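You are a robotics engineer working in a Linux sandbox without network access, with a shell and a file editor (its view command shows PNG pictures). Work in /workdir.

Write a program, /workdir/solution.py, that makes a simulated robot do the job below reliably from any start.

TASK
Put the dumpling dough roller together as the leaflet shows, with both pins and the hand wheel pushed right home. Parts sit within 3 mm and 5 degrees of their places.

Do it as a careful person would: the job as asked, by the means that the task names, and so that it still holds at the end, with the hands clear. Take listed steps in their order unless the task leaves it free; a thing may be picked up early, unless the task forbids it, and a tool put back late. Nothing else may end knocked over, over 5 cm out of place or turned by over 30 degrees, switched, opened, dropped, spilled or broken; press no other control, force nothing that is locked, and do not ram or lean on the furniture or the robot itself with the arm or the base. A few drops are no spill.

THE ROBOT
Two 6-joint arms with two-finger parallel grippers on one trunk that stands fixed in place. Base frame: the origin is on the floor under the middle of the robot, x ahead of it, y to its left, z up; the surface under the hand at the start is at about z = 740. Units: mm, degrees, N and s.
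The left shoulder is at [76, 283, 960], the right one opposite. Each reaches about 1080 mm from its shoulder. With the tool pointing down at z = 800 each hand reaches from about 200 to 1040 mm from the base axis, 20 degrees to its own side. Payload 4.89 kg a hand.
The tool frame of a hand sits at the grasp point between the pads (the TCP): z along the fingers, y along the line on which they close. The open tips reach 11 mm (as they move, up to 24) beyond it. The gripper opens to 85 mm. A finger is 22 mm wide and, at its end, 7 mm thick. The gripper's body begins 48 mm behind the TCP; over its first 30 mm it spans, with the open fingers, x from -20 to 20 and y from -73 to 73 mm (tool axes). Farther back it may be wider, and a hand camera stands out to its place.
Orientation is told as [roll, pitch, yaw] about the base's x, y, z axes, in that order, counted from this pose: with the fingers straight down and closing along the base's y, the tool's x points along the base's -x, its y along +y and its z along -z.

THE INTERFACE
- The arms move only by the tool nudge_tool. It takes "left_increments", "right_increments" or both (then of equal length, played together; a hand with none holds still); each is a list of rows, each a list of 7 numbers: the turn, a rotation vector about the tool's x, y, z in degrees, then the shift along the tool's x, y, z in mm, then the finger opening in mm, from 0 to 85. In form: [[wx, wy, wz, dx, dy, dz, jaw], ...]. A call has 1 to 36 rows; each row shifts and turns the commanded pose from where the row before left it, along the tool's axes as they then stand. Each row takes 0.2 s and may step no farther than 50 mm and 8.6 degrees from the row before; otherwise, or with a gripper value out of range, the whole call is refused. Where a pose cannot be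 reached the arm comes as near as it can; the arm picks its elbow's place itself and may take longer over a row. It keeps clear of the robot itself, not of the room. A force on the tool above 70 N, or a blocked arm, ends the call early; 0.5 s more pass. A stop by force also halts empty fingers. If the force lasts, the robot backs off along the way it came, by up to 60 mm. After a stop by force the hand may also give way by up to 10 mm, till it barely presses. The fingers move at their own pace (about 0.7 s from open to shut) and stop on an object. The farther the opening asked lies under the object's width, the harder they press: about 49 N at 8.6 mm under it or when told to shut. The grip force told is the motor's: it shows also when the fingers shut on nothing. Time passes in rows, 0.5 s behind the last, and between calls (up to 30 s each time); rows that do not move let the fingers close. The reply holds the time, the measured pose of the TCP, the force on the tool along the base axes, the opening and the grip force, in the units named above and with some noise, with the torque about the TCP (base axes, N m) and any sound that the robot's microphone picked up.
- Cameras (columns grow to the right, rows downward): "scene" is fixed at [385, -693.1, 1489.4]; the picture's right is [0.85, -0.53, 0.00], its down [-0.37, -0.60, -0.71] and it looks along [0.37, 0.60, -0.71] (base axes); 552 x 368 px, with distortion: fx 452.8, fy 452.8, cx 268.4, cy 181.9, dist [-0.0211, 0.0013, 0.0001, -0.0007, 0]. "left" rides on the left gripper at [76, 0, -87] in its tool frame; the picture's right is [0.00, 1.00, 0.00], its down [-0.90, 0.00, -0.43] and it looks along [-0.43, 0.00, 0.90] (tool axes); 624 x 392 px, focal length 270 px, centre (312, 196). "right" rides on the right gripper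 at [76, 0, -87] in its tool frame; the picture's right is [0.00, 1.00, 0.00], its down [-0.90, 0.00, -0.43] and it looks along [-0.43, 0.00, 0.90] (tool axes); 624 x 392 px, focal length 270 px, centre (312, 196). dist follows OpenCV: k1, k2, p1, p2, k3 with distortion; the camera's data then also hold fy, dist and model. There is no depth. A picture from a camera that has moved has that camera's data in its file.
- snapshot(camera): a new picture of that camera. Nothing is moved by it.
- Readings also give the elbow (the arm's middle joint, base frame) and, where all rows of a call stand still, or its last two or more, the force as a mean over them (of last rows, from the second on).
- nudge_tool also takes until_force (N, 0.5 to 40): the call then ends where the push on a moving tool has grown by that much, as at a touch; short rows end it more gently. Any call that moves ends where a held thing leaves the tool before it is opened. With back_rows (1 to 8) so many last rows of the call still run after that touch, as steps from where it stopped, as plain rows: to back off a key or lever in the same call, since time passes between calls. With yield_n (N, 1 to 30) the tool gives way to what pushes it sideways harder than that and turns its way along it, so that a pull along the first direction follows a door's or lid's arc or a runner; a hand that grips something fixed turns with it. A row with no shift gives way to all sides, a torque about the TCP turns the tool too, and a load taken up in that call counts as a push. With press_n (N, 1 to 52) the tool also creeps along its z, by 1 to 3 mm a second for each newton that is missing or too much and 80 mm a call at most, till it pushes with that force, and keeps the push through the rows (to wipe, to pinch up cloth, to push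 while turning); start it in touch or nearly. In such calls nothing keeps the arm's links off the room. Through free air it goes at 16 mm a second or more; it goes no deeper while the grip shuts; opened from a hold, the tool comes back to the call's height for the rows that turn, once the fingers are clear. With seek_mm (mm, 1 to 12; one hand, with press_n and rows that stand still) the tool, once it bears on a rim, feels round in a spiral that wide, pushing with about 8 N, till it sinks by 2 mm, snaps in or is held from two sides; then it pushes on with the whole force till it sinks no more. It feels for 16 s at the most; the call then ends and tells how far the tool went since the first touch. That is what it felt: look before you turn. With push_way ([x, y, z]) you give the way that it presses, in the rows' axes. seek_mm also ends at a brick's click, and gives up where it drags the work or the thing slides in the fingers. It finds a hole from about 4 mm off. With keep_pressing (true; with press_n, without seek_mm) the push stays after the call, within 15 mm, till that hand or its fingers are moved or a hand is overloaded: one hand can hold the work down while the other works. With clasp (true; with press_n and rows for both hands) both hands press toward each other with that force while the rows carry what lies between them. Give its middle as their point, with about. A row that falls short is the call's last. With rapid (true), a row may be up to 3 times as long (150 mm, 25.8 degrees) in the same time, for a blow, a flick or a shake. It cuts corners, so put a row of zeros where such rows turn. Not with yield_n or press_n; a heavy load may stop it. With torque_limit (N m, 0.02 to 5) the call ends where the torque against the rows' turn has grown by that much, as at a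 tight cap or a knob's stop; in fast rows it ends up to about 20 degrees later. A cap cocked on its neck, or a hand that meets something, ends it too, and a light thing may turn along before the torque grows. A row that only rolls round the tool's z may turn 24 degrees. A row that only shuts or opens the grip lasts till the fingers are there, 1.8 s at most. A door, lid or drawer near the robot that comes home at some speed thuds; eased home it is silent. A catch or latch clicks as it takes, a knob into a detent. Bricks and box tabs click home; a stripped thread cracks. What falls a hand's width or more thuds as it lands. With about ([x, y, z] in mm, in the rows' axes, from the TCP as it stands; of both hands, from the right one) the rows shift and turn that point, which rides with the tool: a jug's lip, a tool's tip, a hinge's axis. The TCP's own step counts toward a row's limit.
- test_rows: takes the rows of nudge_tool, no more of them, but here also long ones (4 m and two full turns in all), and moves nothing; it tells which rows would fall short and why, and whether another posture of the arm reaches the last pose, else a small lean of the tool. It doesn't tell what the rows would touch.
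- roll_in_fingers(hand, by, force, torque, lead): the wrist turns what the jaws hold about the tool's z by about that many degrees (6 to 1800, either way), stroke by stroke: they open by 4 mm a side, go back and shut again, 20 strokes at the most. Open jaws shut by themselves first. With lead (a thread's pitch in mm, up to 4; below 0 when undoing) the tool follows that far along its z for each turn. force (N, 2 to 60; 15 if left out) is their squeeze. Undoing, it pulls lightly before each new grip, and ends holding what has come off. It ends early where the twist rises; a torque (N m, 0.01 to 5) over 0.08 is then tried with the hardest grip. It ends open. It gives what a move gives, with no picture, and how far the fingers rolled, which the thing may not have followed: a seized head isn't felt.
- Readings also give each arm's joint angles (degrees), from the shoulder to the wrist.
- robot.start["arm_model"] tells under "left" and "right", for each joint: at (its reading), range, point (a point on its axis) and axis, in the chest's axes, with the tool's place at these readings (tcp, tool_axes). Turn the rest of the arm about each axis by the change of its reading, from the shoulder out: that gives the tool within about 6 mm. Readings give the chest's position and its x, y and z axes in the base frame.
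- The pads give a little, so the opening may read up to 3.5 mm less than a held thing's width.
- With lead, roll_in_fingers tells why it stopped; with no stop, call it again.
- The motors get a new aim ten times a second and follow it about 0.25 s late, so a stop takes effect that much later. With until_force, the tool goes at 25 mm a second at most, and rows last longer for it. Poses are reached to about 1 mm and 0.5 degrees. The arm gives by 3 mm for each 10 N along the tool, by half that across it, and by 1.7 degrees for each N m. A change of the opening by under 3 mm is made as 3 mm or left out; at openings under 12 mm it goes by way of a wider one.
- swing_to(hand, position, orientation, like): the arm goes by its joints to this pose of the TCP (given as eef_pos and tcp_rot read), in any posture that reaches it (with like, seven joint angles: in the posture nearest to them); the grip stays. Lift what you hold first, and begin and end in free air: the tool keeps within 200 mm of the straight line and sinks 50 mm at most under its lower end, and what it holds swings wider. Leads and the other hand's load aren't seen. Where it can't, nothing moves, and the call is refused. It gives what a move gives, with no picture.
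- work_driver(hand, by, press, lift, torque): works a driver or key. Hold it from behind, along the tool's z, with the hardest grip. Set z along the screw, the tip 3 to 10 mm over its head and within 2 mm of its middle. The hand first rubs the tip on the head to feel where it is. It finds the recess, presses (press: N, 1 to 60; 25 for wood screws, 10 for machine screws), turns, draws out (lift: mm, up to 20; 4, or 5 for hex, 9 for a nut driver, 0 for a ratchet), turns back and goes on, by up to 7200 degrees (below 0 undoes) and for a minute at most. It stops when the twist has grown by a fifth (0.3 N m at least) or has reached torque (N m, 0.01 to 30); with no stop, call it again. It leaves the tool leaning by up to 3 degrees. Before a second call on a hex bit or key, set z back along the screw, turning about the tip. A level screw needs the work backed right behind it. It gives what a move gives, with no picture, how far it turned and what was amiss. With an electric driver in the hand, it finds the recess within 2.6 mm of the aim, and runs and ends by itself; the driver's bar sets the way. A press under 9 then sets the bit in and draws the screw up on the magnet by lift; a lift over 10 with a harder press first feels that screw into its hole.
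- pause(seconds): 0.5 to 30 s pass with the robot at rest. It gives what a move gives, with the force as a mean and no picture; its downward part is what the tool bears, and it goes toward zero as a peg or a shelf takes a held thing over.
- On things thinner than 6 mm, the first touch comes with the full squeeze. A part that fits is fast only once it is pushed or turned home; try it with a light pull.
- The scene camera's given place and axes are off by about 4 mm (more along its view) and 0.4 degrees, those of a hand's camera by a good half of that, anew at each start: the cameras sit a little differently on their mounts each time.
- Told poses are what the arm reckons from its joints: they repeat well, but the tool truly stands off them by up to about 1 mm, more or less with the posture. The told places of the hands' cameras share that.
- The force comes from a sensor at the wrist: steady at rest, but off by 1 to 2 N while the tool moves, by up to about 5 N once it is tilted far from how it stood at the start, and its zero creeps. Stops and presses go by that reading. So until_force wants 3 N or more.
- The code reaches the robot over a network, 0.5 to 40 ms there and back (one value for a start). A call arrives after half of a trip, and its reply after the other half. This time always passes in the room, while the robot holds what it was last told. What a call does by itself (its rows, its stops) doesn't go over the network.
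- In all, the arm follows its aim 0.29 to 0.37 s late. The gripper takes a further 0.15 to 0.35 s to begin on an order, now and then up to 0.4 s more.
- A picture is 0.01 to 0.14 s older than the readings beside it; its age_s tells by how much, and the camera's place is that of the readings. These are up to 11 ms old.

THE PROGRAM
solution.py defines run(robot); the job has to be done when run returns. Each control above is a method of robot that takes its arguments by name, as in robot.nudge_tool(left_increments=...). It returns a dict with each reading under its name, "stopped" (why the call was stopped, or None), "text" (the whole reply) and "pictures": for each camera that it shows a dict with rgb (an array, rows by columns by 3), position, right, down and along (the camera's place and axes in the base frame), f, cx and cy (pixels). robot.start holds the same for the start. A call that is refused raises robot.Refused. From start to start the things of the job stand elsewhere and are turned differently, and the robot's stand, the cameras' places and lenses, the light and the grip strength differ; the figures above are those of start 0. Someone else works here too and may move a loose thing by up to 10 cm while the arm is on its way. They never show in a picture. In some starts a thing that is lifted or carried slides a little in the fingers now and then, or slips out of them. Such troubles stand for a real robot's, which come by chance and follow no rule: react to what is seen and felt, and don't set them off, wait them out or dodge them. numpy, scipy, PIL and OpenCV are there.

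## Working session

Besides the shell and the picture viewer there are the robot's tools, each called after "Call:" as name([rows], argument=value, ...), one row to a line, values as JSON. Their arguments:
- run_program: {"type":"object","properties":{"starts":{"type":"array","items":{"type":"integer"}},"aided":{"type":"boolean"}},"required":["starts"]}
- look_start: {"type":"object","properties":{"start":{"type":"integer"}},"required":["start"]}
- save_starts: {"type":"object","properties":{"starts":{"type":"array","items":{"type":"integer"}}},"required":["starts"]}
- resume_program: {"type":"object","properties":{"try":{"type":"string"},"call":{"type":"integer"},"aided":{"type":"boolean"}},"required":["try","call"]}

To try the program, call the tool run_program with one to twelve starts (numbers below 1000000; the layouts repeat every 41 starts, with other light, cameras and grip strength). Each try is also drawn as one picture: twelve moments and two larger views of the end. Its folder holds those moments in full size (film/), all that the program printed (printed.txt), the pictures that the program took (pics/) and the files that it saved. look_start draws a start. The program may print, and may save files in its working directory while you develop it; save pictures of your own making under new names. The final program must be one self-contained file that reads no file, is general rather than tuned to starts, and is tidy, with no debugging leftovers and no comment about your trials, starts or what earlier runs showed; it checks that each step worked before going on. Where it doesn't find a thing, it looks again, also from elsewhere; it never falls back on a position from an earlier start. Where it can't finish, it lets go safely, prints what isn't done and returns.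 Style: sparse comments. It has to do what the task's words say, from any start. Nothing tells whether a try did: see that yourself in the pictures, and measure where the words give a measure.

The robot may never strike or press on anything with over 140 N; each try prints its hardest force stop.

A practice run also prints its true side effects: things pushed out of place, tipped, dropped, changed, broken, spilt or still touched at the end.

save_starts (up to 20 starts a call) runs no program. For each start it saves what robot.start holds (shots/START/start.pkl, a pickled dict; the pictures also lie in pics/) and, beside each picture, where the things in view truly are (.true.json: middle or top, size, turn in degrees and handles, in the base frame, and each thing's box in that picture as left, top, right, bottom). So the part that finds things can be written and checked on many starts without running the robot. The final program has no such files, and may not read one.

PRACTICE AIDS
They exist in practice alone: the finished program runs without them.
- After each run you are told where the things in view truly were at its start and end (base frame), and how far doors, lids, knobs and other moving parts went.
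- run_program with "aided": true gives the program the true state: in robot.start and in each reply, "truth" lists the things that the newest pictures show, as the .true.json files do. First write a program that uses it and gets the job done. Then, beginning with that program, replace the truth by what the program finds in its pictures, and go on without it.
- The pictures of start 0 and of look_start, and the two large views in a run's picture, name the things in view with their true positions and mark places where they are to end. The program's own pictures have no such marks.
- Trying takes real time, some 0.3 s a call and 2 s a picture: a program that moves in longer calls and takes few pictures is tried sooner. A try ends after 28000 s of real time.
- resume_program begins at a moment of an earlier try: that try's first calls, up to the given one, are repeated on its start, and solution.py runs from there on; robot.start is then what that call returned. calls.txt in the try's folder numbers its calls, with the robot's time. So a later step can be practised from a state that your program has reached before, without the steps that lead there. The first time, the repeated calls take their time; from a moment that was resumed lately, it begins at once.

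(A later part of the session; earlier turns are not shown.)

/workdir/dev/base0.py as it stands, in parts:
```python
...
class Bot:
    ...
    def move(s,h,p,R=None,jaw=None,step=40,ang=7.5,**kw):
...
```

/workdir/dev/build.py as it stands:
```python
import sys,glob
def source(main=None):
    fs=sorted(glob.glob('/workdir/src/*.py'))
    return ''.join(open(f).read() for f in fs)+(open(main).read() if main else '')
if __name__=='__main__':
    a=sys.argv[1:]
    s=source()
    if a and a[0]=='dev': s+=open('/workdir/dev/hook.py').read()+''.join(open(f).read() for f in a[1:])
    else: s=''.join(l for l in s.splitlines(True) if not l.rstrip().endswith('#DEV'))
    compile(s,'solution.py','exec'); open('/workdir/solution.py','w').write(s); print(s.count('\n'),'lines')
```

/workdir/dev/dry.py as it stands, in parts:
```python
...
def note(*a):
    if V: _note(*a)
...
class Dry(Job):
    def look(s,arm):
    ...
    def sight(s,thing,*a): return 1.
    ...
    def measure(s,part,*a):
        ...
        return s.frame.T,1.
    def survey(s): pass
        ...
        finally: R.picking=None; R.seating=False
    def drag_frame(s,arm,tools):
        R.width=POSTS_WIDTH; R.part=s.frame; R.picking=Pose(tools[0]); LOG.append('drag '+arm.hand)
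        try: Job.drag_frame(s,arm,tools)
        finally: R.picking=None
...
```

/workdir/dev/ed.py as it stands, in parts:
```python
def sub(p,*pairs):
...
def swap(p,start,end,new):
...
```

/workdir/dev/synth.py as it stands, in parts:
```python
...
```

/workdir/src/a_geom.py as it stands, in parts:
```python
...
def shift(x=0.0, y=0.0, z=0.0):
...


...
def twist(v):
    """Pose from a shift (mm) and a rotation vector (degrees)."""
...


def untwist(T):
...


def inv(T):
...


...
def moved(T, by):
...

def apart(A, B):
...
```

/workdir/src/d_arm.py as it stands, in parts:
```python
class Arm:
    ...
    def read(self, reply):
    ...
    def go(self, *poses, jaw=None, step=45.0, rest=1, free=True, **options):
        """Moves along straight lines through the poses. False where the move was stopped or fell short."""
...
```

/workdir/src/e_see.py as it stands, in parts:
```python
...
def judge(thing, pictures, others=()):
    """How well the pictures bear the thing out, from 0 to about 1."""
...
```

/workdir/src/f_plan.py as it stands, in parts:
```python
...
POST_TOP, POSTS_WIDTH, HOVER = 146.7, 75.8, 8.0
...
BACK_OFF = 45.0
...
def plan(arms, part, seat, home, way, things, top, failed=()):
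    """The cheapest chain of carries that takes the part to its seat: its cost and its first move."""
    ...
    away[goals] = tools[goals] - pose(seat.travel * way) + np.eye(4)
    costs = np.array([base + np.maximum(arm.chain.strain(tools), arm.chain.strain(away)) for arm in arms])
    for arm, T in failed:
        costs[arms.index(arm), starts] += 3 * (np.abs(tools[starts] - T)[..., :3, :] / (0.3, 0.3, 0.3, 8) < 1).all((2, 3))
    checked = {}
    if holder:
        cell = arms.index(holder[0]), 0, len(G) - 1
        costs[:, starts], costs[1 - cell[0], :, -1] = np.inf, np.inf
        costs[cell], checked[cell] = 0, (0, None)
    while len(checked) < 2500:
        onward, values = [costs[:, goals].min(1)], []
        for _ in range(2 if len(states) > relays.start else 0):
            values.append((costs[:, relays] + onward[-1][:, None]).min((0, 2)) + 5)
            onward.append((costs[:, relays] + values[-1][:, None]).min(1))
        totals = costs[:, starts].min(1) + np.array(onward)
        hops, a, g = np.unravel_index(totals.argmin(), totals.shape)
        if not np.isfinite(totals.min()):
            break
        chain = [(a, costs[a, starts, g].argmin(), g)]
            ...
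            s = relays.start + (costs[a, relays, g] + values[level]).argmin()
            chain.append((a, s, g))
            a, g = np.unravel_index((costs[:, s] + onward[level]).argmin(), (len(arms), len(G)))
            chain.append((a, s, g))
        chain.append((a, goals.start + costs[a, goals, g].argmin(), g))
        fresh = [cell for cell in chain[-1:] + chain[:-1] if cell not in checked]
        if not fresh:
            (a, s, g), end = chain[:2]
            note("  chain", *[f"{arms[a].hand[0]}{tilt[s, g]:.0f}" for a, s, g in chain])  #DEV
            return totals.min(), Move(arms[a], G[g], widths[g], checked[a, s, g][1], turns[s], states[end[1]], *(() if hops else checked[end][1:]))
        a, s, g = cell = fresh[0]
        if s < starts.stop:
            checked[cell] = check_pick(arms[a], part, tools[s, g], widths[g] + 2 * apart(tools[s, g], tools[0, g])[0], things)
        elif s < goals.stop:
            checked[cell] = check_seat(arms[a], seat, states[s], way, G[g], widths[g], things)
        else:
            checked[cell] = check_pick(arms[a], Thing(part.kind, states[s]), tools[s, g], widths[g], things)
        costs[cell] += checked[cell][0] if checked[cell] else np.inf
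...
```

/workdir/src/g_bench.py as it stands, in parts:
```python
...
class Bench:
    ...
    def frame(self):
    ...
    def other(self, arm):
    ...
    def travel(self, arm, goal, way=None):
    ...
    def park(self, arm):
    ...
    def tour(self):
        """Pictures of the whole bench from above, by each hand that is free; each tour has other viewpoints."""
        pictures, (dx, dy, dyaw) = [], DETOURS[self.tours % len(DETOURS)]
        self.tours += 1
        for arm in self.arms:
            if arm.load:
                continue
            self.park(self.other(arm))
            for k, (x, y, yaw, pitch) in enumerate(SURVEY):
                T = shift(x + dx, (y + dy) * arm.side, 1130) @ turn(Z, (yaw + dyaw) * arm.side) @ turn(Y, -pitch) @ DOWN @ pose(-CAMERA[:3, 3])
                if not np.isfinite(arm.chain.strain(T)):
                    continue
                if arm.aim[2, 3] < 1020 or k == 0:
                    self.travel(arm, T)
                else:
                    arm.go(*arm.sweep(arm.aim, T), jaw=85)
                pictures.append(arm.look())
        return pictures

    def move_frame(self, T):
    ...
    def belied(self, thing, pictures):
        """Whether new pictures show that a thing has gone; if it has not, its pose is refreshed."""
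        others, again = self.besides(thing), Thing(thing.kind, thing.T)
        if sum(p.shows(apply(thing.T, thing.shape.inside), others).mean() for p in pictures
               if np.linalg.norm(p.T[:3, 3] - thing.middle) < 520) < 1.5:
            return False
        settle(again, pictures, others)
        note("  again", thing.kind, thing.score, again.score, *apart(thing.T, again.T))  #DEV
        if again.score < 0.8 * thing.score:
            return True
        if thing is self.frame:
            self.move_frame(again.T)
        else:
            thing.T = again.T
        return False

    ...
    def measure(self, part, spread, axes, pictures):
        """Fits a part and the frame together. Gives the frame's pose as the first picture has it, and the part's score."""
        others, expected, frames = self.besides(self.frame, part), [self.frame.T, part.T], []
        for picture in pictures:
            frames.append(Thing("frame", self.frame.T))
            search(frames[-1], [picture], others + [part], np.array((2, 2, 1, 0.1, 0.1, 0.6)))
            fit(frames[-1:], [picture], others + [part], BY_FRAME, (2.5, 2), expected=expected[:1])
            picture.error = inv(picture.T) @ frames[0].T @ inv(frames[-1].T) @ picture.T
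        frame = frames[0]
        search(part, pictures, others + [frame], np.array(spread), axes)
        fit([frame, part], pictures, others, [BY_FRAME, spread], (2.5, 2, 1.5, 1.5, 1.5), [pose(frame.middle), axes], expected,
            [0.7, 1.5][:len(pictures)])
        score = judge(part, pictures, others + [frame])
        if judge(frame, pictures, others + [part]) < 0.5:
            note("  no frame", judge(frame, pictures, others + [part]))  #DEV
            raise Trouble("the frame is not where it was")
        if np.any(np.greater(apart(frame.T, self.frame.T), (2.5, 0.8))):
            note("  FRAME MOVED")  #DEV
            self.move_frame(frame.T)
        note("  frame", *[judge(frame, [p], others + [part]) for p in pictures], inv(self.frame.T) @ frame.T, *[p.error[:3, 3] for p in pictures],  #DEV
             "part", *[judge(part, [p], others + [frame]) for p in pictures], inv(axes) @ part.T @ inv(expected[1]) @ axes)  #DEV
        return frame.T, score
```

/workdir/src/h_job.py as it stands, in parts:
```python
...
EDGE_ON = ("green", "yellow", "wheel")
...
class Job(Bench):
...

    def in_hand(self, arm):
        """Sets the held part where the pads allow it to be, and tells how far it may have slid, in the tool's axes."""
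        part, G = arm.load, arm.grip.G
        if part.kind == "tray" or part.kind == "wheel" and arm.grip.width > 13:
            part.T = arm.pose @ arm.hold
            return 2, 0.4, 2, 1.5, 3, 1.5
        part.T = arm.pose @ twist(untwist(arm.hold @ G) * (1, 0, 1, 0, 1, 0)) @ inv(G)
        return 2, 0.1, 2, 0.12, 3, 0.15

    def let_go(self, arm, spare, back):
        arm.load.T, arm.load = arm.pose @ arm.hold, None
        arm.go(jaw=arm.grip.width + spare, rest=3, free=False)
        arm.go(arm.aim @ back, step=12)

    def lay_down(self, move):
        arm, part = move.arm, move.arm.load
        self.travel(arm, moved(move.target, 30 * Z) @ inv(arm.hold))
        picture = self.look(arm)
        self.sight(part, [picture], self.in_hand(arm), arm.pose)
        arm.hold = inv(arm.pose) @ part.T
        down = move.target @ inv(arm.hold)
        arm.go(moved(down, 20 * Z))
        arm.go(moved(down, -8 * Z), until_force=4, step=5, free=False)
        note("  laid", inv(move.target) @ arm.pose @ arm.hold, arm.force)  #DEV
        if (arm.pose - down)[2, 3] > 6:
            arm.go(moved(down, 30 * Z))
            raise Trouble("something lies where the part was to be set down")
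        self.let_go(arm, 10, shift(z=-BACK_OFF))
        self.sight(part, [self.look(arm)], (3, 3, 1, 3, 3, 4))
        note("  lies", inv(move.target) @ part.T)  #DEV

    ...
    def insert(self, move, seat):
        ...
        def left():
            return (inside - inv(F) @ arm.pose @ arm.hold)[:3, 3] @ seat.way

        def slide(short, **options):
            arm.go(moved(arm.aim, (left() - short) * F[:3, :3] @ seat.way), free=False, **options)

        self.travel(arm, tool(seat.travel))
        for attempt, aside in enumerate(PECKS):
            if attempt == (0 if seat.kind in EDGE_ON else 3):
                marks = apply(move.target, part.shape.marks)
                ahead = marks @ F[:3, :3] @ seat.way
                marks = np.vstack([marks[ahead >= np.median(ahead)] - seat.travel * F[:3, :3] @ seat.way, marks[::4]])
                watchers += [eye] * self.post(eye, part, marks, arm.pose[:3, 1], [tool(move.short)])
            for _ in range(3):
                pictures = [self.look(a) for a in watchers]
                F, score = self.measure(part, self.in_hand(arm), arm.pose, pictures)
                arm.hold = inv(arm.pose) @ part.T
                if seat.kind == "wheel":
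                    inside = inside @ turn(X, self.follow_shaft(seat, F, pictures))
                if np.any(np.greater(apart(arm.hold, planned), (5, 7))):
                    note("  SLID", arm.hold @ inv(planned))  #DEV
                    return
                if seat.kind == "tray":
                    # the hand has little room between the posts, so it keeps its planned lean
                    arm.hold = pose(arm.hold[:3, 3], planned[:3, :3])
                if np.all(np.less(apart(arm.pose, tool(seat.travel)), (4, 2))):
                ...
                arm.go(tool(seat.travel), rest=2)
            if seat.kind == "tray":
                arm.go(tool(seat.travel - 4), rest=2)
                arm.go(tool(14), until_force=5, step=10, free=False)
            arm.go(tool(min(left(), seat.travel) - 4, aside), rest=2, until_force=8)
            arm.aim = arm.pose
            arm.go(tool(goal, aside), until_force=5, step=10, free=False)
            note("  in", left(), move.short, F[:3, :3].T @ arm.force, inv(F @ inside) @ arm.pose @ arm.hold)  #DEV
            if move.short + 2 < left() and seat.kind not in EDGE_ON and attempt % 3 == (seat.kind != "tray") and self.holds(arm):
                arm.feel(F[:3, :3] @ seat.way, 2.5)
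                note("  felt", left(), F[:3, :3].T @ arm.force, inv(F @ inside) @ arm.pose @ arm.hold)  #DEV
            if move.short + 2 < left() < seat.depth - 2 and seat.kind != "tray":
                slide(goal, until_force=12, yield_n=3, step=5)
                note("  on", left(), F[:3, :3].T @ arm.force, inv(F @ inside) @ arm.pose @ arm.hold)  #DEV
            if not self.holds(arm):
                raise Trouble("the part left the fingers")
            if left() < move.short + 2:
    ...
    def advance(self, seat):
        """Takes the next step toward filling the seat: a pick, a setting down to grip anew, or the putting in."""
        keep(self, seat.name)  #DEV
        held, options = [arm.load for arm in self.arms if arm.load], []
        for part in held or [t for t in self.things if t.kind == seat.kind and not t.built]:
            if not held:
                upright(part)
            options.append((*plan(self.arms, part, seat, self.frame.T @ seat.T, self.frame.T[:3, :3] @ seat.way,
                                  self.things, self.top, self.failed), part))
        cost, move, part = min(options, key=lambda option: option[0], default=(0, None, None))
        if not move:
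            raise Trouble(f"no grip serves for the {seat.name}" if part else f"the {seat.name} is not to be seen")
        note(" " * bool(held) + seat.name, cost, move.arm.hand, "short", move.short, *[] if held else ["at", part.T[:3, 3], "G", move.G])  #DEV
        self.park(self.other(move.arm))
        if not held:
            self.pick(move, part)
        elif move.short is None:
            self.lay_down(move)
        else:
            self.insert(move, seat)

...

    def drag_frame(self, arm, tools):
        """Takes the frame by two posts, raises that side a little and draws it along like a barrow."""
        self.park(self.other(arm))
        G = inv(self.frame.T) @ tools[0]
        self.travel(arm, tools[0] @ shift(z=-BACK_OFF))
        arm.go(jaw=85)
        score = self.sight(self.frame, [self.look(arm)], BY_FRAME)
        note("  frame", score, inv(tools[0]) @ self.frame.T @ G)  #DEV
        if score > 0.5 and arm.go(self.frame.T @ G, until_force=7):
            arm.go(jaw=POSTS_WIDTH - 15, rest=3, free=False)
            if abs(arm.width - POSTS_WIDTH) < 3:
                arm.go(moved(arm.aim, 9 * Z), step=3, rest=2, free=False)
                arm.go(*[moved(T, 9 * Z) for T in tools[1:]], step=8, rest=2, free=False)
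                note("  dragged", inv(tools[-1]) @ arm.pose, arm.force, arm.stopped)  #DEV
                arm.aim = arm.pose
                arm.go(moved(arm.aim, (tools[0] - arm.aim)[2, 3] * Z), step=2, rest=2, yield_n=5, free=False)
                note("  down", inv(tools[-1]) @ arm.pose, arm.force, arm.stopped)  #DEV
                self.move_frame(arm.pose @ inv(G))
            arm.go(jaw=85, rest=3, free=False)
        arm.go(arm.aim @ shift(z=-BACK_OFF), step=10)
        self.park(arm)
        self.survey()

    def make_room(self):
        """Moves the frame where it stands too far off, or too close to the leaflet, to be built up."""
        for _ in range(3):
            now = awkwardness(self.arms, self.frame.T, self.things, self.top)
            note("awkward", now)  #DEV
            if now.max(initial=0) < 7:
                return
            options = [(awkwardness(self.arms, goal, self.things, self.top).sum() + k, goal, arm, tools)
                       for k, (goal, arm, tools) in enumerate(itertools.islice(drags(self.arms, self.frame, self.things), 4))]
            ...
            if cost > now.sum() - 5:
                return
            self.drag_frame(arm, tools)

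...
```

View /workdir/pics/m.png

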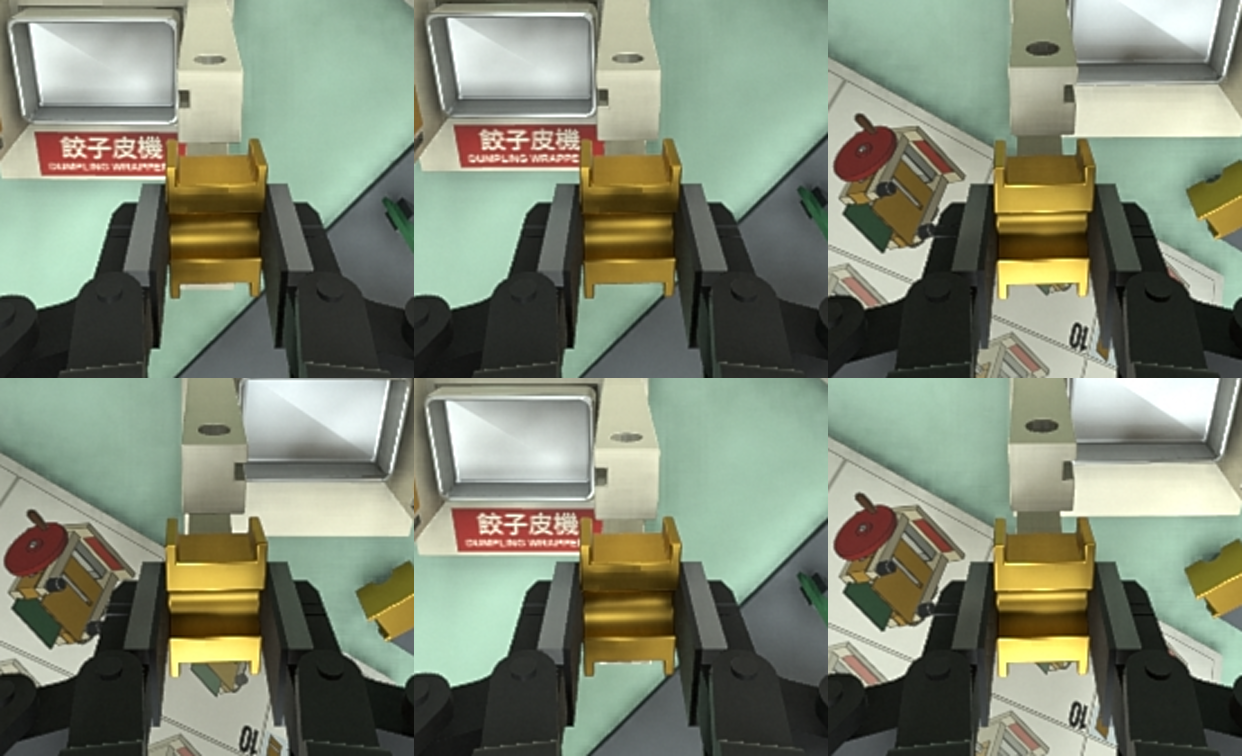

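```bash
cd /workdir && cat dev/ed.py && cat > /tmp/e.py <<'E'
exec(open('/workdir/dev/ed.py').read())
f='src/h_job.py'
swap(f,'    def in_hand(self, arm):','    def let_go(','''    def in_hand(self, arm, pictures, match):
        """Fits the held part as the pads allow it to sit. One view must show clearly that it has slid before that is believed."""
        part, G, fits = arm.load, arm.grip.G, []
        if part.kind == "tray" or part.kind == "wheel" and arm.grip.width > 13:
            start, loose = arm.pose @ arm.hold, np.array((2, 0.4, 3, 1.5, 3, 1.5))
        else:
            start, loose = arm.pose @ twist(untwist(arm.hold @ G) * (1, 0, 1, 0, 1, 0)) @ inv(G), np.array((2, 0.1, 3, 0.12, 4, 0.15))
        for firmness, doubt in (((1, 1, 0.05, 1, 0.04, 1), 0), ((1, 1, 1, 1, 0.04, 1), 0.025), (1, 0.06))[2 * (len(pictures) > 1):]:
            part.T = start
            found, score = match(part, loose * firmness, arm.pose, pictures)
            fits.append((score - doubt, found, part.T))
        note("  in hand", *[x for s, _, T in fits for x in (s, untwist(inv(arm.pose) @ T @ inv(start) @ arm.pose)[::2])])  #DEV
        _, found, part.T = max(fits, key=lambda option: option[0])
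        arm.hold = inv(arm.pose) @ part.T
        return found

''')
sub(f,'''        picture = self.look(arm)
        self.sight(part, [picture], self.in_hand(arm), arm.pose)
        arm.hold = inv(arm.pose) @ part.T
''','''        self.in_hand(arm, [self.look(arm)], lambda part, spread, axes, pictures: (None, self.sight(part, pictures, spread, axes)))
''','''                F, score = self.measure(part, self.in_hand(arm), arm.pose, pictures)
                arm.hold = inv(arm.pose) @ part.T
''','''                F = self.in_hand(arm, pictures, self.measure)
''','if attempt == (0 if seat.kind in EDGE_ON else 3):','if attempt == (0 if seat.kind in EDGE_ON else 2):',
'and attempt % 3 == (seat.kind != "tray") and','and attempt % 2 == 0 and')
swap(f,'    def drag_frame(','    def make_room(','''    def drag_frame(self, arm, tools, G):
        """Takes the frame by two posts, raises that side a little and draws it along like a barrow, in short legs."""
        self.park(self.other(arm))
        self.travel(arm, tools[0] @ shift(z=-BACK_OFF))
        arm.go(jaw=85)
        mm, degrees = apart(tools[0], tools[-1])
        for leg in np.array_split(tools[1:], int(max(mm / 80, degrees / 35)) + 1):
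            score = self.sight(self.frame, [self.look(arm)], (6, 6, 1, 0.15, 0.15, 3))
            self.move_frame(self.frame.T)
            note("  frame", score, inv(arm.pose @ shift(z=BACK_OFF)) @ self.frame.T @ G)  #DEV
            if score < 0.5:
                break
            arm.go(self.frame.T @ G @ shift(z=-BACK_OFF))
            if arm.go(self.frame.T @ G, until_force=7):
                arm.go(jaw=POSTS_WIDTH - 15, rest=3, free=False)
                if abs(arm.width - POSTS_WIDTH) < 3:
                    arm.go(moved(arm.aim, 9 * Z), step=3, rest=2, free=False)
                    arm.go(*[moved(T, 9 * Z) for T in leg], step=8, rest=2, free=False)
                    note("  dragged", inv(leg[-1]) @ arm.pose, arm.force, arm.stopped)  #DEV
                    arm.aim = arm.pose
                    arm.go(moved(arm.aim, (tools[0] - arm.aim)[2, 3] * Z), step=2, rest=2, yield_n=5, free=False)
                    self.move_frame(arm.pose @ inv(G))
                arm.go(jaw=85, rest=3, free=False)
            arm.go(arm.aim @ shift(z=-BACK_OFF), step=10)
        self.park(arm)
        self.survey()

''')
sub(f,'self.drag_frame(arm, tools)','self.drag_frame(arm, tools, inv(self.frame.T) @ tools[0])')
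sub(f,'def drag_frame(self, arm, tools, G):','def drag_frame(self, arm, tools):','self.drag_frame(arm, tools, inv(self.frame.T) @ tools[0])','self.drag_frame(arm, tools)',
'''        self.park(self.other(arm))
        self.travel(arm, tools[0] @ shift(z=-BACK_OFF))
        arm.go(jaw=85)
        mm, degrees = apart(tools[0], tools[-1])''','''        G, (mm, degrees) = inv(self.frame.T) @ tools[0], apart(tools[0], tools[-1])
        self.park(self.other(arm))
        self.travel(arm, tools[0] @ shift(z=-BACK_OFF))
        arm.go(jaw=85)''')
sub('src/f_plan.py','''        costs[cell], checked[cell] = 0, (0, None)
''','''        costs[cell], checked[cell] = 0, (0, None)
        costs[cell[0], goals, -1] += [apart(holder[0].pose, T)[1] / 90 * (apart(holder[0].pose, T)[0] < 200) for T in tools[goals, -1]]
''')
sub('src/g_bench.py','''        note("  frame", *[judge(frame, [p], others + [part]) for p in pictures], inv(self.frame.T) @ frame.T, *[p.error[:3, 3] for p in pictures],  #DEV
             "part", *[judge(part, [p], others + [frame]) for p in pictures], inv(axes) @ part.T @ inv(expected[1]) @ axes)  #DEV
''','')
sub('src/f_plan.py','''            note("  chain", *[f"{arms[a].hand[0]}{tilt[s, g]:.0f}" for a, s, g in chain])  #DEV
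''','''            plan.chain = " ".join(f"{arms[a].hand[0]}{tilt[s, g]:.0f}" for a, s, g in chain)  #DEV
''')
sub(f,'cost, move.arm.hand, "short"','cost, plan.chain, move.arm.hand, "short"')
sub('src/g_bench.py','''        note("  again", thing.kind''','''        if again.score < 0.85 * thing.score or apart(thing.T, again.T)[0] > 3: note("  again", thing.kind''')
E
python3 /tmp/e.py && python3 dev/dry.py 10 | tail -5 && python3 dev/build.py dev; cat dev/dry.py
```

```text
def sub(p,*pairs):
    p='/workdir/src/'+p; s=open(p).read()
    for a,b in zip(pairs[::2],pairs[1::2]):
        assert s.count(a)==1,(p,a,s.count(a)); s=s.replace(a,b)
    open(p,'w').write(s)
def swap(p,start,end,new):
    p='/workdir/src/'+p; s=open(p).read(); i=s.index(start); j=s.index(end,i) if end else len(s)
    open(p,'w').write(s[:i]+new+s[j:])
"""python3 dev/dry.py [-v] layouts...: the job without physics or pictures"""
exec(open('/workdir/dev/env.py').read()); exec(open('/workdir/dev/synth.py').read())
V='-v' in sys.argv; LOG=[]
_note=note
def note(*a):
    if V: _note(*a)
    if str(a[0]).strip() in('TROUBLE','GAVE UP'): LOG.append(f'{CUR[0]}: {a[1]}')
    if a[0]=='  chain': CH[0]=' '.join(a[1:])
    if a[0]=='awkward' and a[1].max()>7: LOG.append(str(a[1].round()))
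    if a[0]=='  options': LOG.append(' '.join(str(np.round(x)) for x in a[1:]))
    if a[0]=='  push' and 'hand' not in CUR[0]: LOG.append(f'push {CUR[0]}')
    if len(a)>3 and str(a[3])=='short' and not a[0].startswith(' ') and (a[1]>4): LOG.append(f'{CUR[0]} {a[1]:.1f} {CH[0]}')
CUR=['']; CH=['']
def keep(job,name): CUR[0]=name.replace(' block','').replace(' on the','').replace(' side','')
START=Fake(loadlog('012_start0')[0][2]).start
def layout(s):
    fs=sorted(glob.glob('/workdir/dev/worlds/%d.pkl'%s))
    if fs:
        th,top=pickle.load(open(fs[0],'rb')); return [Thing(*t) for t in th],top
    T=synth(s); F=T[0]; B=[t for t in T if 'board' in t.kind]
    lb=[t for t in B if t.kind=='left board']; rb=[t for t in B if t.kind=='right board']
    if not lb: lb=[Thing('left board',moved(rb[0].T,(0,590,0)))]; T+=lb
    if not rb: T.append(Thing('right board',moved(lb[0].T,(0,-590,0))))
    x,y=lb[0].T[:2,3]-(0,295)
    T.insert(0,Thing('leaflet',shift(x+278,y,TABLE)@turn(Z,-90)))
    return T,np.array([(x-435,y-725),(x+380,y-725),(x+380,y+725),(x-435,y+725)])
class Sim:
    Refused=RuntimeError
    def __init__(s):
        s.start=START; s.stop=None; s.rows=0
    def nudge_tool(s,until_force=None,**kw):
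        hand='left' if 'left_increments' in kw else 'right'; arm=s.job.arms[HANDS.index(hand)]; T=arm.pose; w=arm.width; st=None
        for r in kw[hand+'_increments']:
            s.rows+=1
            assert np.linalg.norm(r[:3])<=8.6 and np.linalg.norm(r[3:6])<=50 and 0<=r[6]<=85,r
            T=T@twist(np.roll(r[:6],3)); w=max(r[6],s.width if arm.load or s.picking and apart(T,s.picking)[0]<3 else 0)
            if until_force and arm.load and s.stop is not None:
                over=((T@arm.hold)[:3,3]-s.stop[0][:3,3])@s.stop[1]
                if over>0: T=moved(T,-over*s.stop[1]); st='force'
            if not np.isfinite(arm.chain.strain(T)): LOG.append(f'{CUR[0]}: out of reach {T[:3,3].round()}'); 
            for t in s.job.things+s.job.other(arm).bodies():
                if t is arm.load or t is s.part: continue
                d=nearest(hand_shape(w),T,t,0.)
                if arm.load and not until_force and not s.seating: d=min(d,nearest(arm.load.shape,T@arm.hold,t,0.)+2)
                if d<-0.5 and not (until_force and not arm.load): LOG.append(f'{CUR[0]}: HIT {t.kind} {d:.0f}')
            if st: break
        rep={'stopped':st,'text':''}
        rep.update({hand+'_eef_pos':T[:3,3],hand+'_tcp_rot':Rotation.from_matrix((T@inv(DOWN))[:3,:3]).as_euler('xyz',degrees=True),hand+'_wrist_force':np.zeros(3),hand+'_width':w})
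        return rep
class Dry(Job):
    def look(s,arm):
        if arm.load: arm.load.T=arm.pose@arm.hold
    def sight(s,thing,*a): return 1.
    true=None
    def measure(s,part,*a):
        if s.true is not None: part.T=s.true
        return s.frame.T,1.
    def survey(s): pass
    def pick(s,move,part):
        R.width=move.width; R.picking=None; R.part=part; R.seating=True
        class P:
            def __bool__(_): return True
        R.picking=Pose(part.T@move.pull@move.G); 
        try: Job.pick(s,move,part)
        finally: R.picking=None; R.seating=False
    def drag_frame(s,arm,tools):
        R.width=POSTS_WIDTH; R.part=s.frame; R.picking=Pose(tools[0]); LOG.append('drag '+arm.hand)
        try: Job.drag_frame(s,arm,tools)
        finally: R.picking=None
    def lay_down(s,move): R.stop=move.target,-Z; R.part=move.arm.load; Job.lay_down(s,move)
    def insert(s,move,seat): R.stop=move.target,s.frame.T[:3,:3]@seat.way; R.part=move.arm.load; Job.insert(s,move,seat)
    def inspect(s,seat,part,inside,watchers):
        if seat.way[2]<-.5: part.T=s.frame.T@inside
        s.true=part.T
        try: return Job.inspect(s,seat,part,inside,watchers)
        finally: s.true=None
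    def post(s,*a):
        ok=Job.post(s,*a)
        if not ok: LOG.append(f'{CUR[0]}: no eye')
        return ok
class Pose(np.ndarray):
    def __new__(c,a): return np.asarray(a).view(c)
    def __bool__(s): return True
def dry(s,first=0):
    global R,J
    R=Sim(); R.picking=R.part=None; R.seating=False; R.width=0; J=R.job=Dry(R); J.things,J.top=layout(s); LOG.clear(); t0=time.time()
    for t in J.things: t.score=.8
    if first==0 or first==14: J.make_room()
    for k,seat in enumerate(J.seats):
        if first==14: break
        parts=[t for t in J.things if t.kind==seat.kind and not t.built]
        if not parts: LOG.append('unseen '+seat.kind); continue
        try:
            if k>=first: J.fill(seat)
        except Trouble as e: pass
        if not seat.part:
            p=next((a.load for a in J.arms if a.load),parts[0]); p.T=J.frame.T@seat.T; p.built=True
            for a in J.arms:
                a.load=None; a.aim=a.pose=shift(450,520*a.side,1060)@DOWN
    print(s,untwist(J.frame.T)[[0,1,5]].round(),f'{time.time()-t0:.0f}s','; '.join(dict.fromkeys(LOG)),flush=True)
if __name__=='__main__':
    first=[int(a[2:]) for a in sys.argv[1:] if a.startswith('-f')]
    for s in [int(a) for a in sys.argv[1:] if a.isdigit()]: dry(s,*first)Traceback (most recent call last):
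  File "/tmp/e.py", line 3, in <module>
    swap(f,'    def in_hand(self, arm):','    def let_go(','''    def in_hand(self, arm, pictures, match):
    ~~~~^^^^^^^^^^^^^^^^^^^^^^^^^^^^^^^^^^^^^^^^^^^^^^^^^^^^^^^^^^^^^^^^^^^^^^^^^^^^^^^^^^^^^^^^^^^^^^^^^^
            """Fits the held part as the pads allow it to sit. One view must show clearly that it has slid before that is believed."""
            ^^^^^^^^^^^^^^^^^^^^^^^^^^^^^^^^^^^^^^^^^^^^^^^^^^^^^^^^^^^^^^^^^^^^^^^^^^^^^^^^^^^^^^^^^^^^^^^^^^^^^^^^^^^^^^^^^^^^^^^^^^
    ...<13 lines>...
    
    
    ''')
    ^^^^
  File "<string>", line 7, in swap
FileNotFoundError: [Errno 2] No such file or directory: '/workdir/src/src/h_job.py'
```

```bash
cd /workdir && sed -i "s#'src/#'#g" /tmp/e.py && sed -i "s/    if a\[0\]=='  chain'.*//; s/{CH\[0\]}/{a[2]}/; s/len(a)>3 and str(a\[3\])=='short'/len(a)>4 and str(a[4])=='short'/" dev/dry.py && sed -i 's/def measure(s,part,\*a):/def measure(s,part,*a):/; s/def in_hand/def in_hand/' dev/dry.py && python3 /tmp/e.py && python3 dev/dry.py 10 | tail -5 | cut -c1-400 && python3 dev/build.py dev
```

```text
10 [ 748. -131.   42.] 215s [ 1.  0.  1.  0.  5.  0.  0. 40.]; 7.0 [ 723. -106.   89.] 21.0 [ 743. -126.  -76.] 8.0 [683. -66.  74.] 9.0 [643. -26.  89.]; drag right; hand wheel: no free way for the arm
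1801 lines
```

```bash
cd /workdir && sed -i "s/s.picking and apart(T,s.picking)\[0\]<3/s.picking and (apart(T,s.picking)[0]<3 or s.part is s.job.frame)/" dev/dry.py && time python3 dev/dry.py -f14 10 | tail -5 | cut -c1-400
```

```text
10 [ 723. -106.   89.] 139s [ 1.  0.  1.  0.  5.  0.  0. 40.]; 7.0 [ 723. -106.   89.] 21.0 [ 743. -126.  -76.] 8.0 [683. -66.  74.] 9.0 [643. -26.  89.]; drag right
real	2m20.106s
user	2m19.094s
sys	0m0.198s
```

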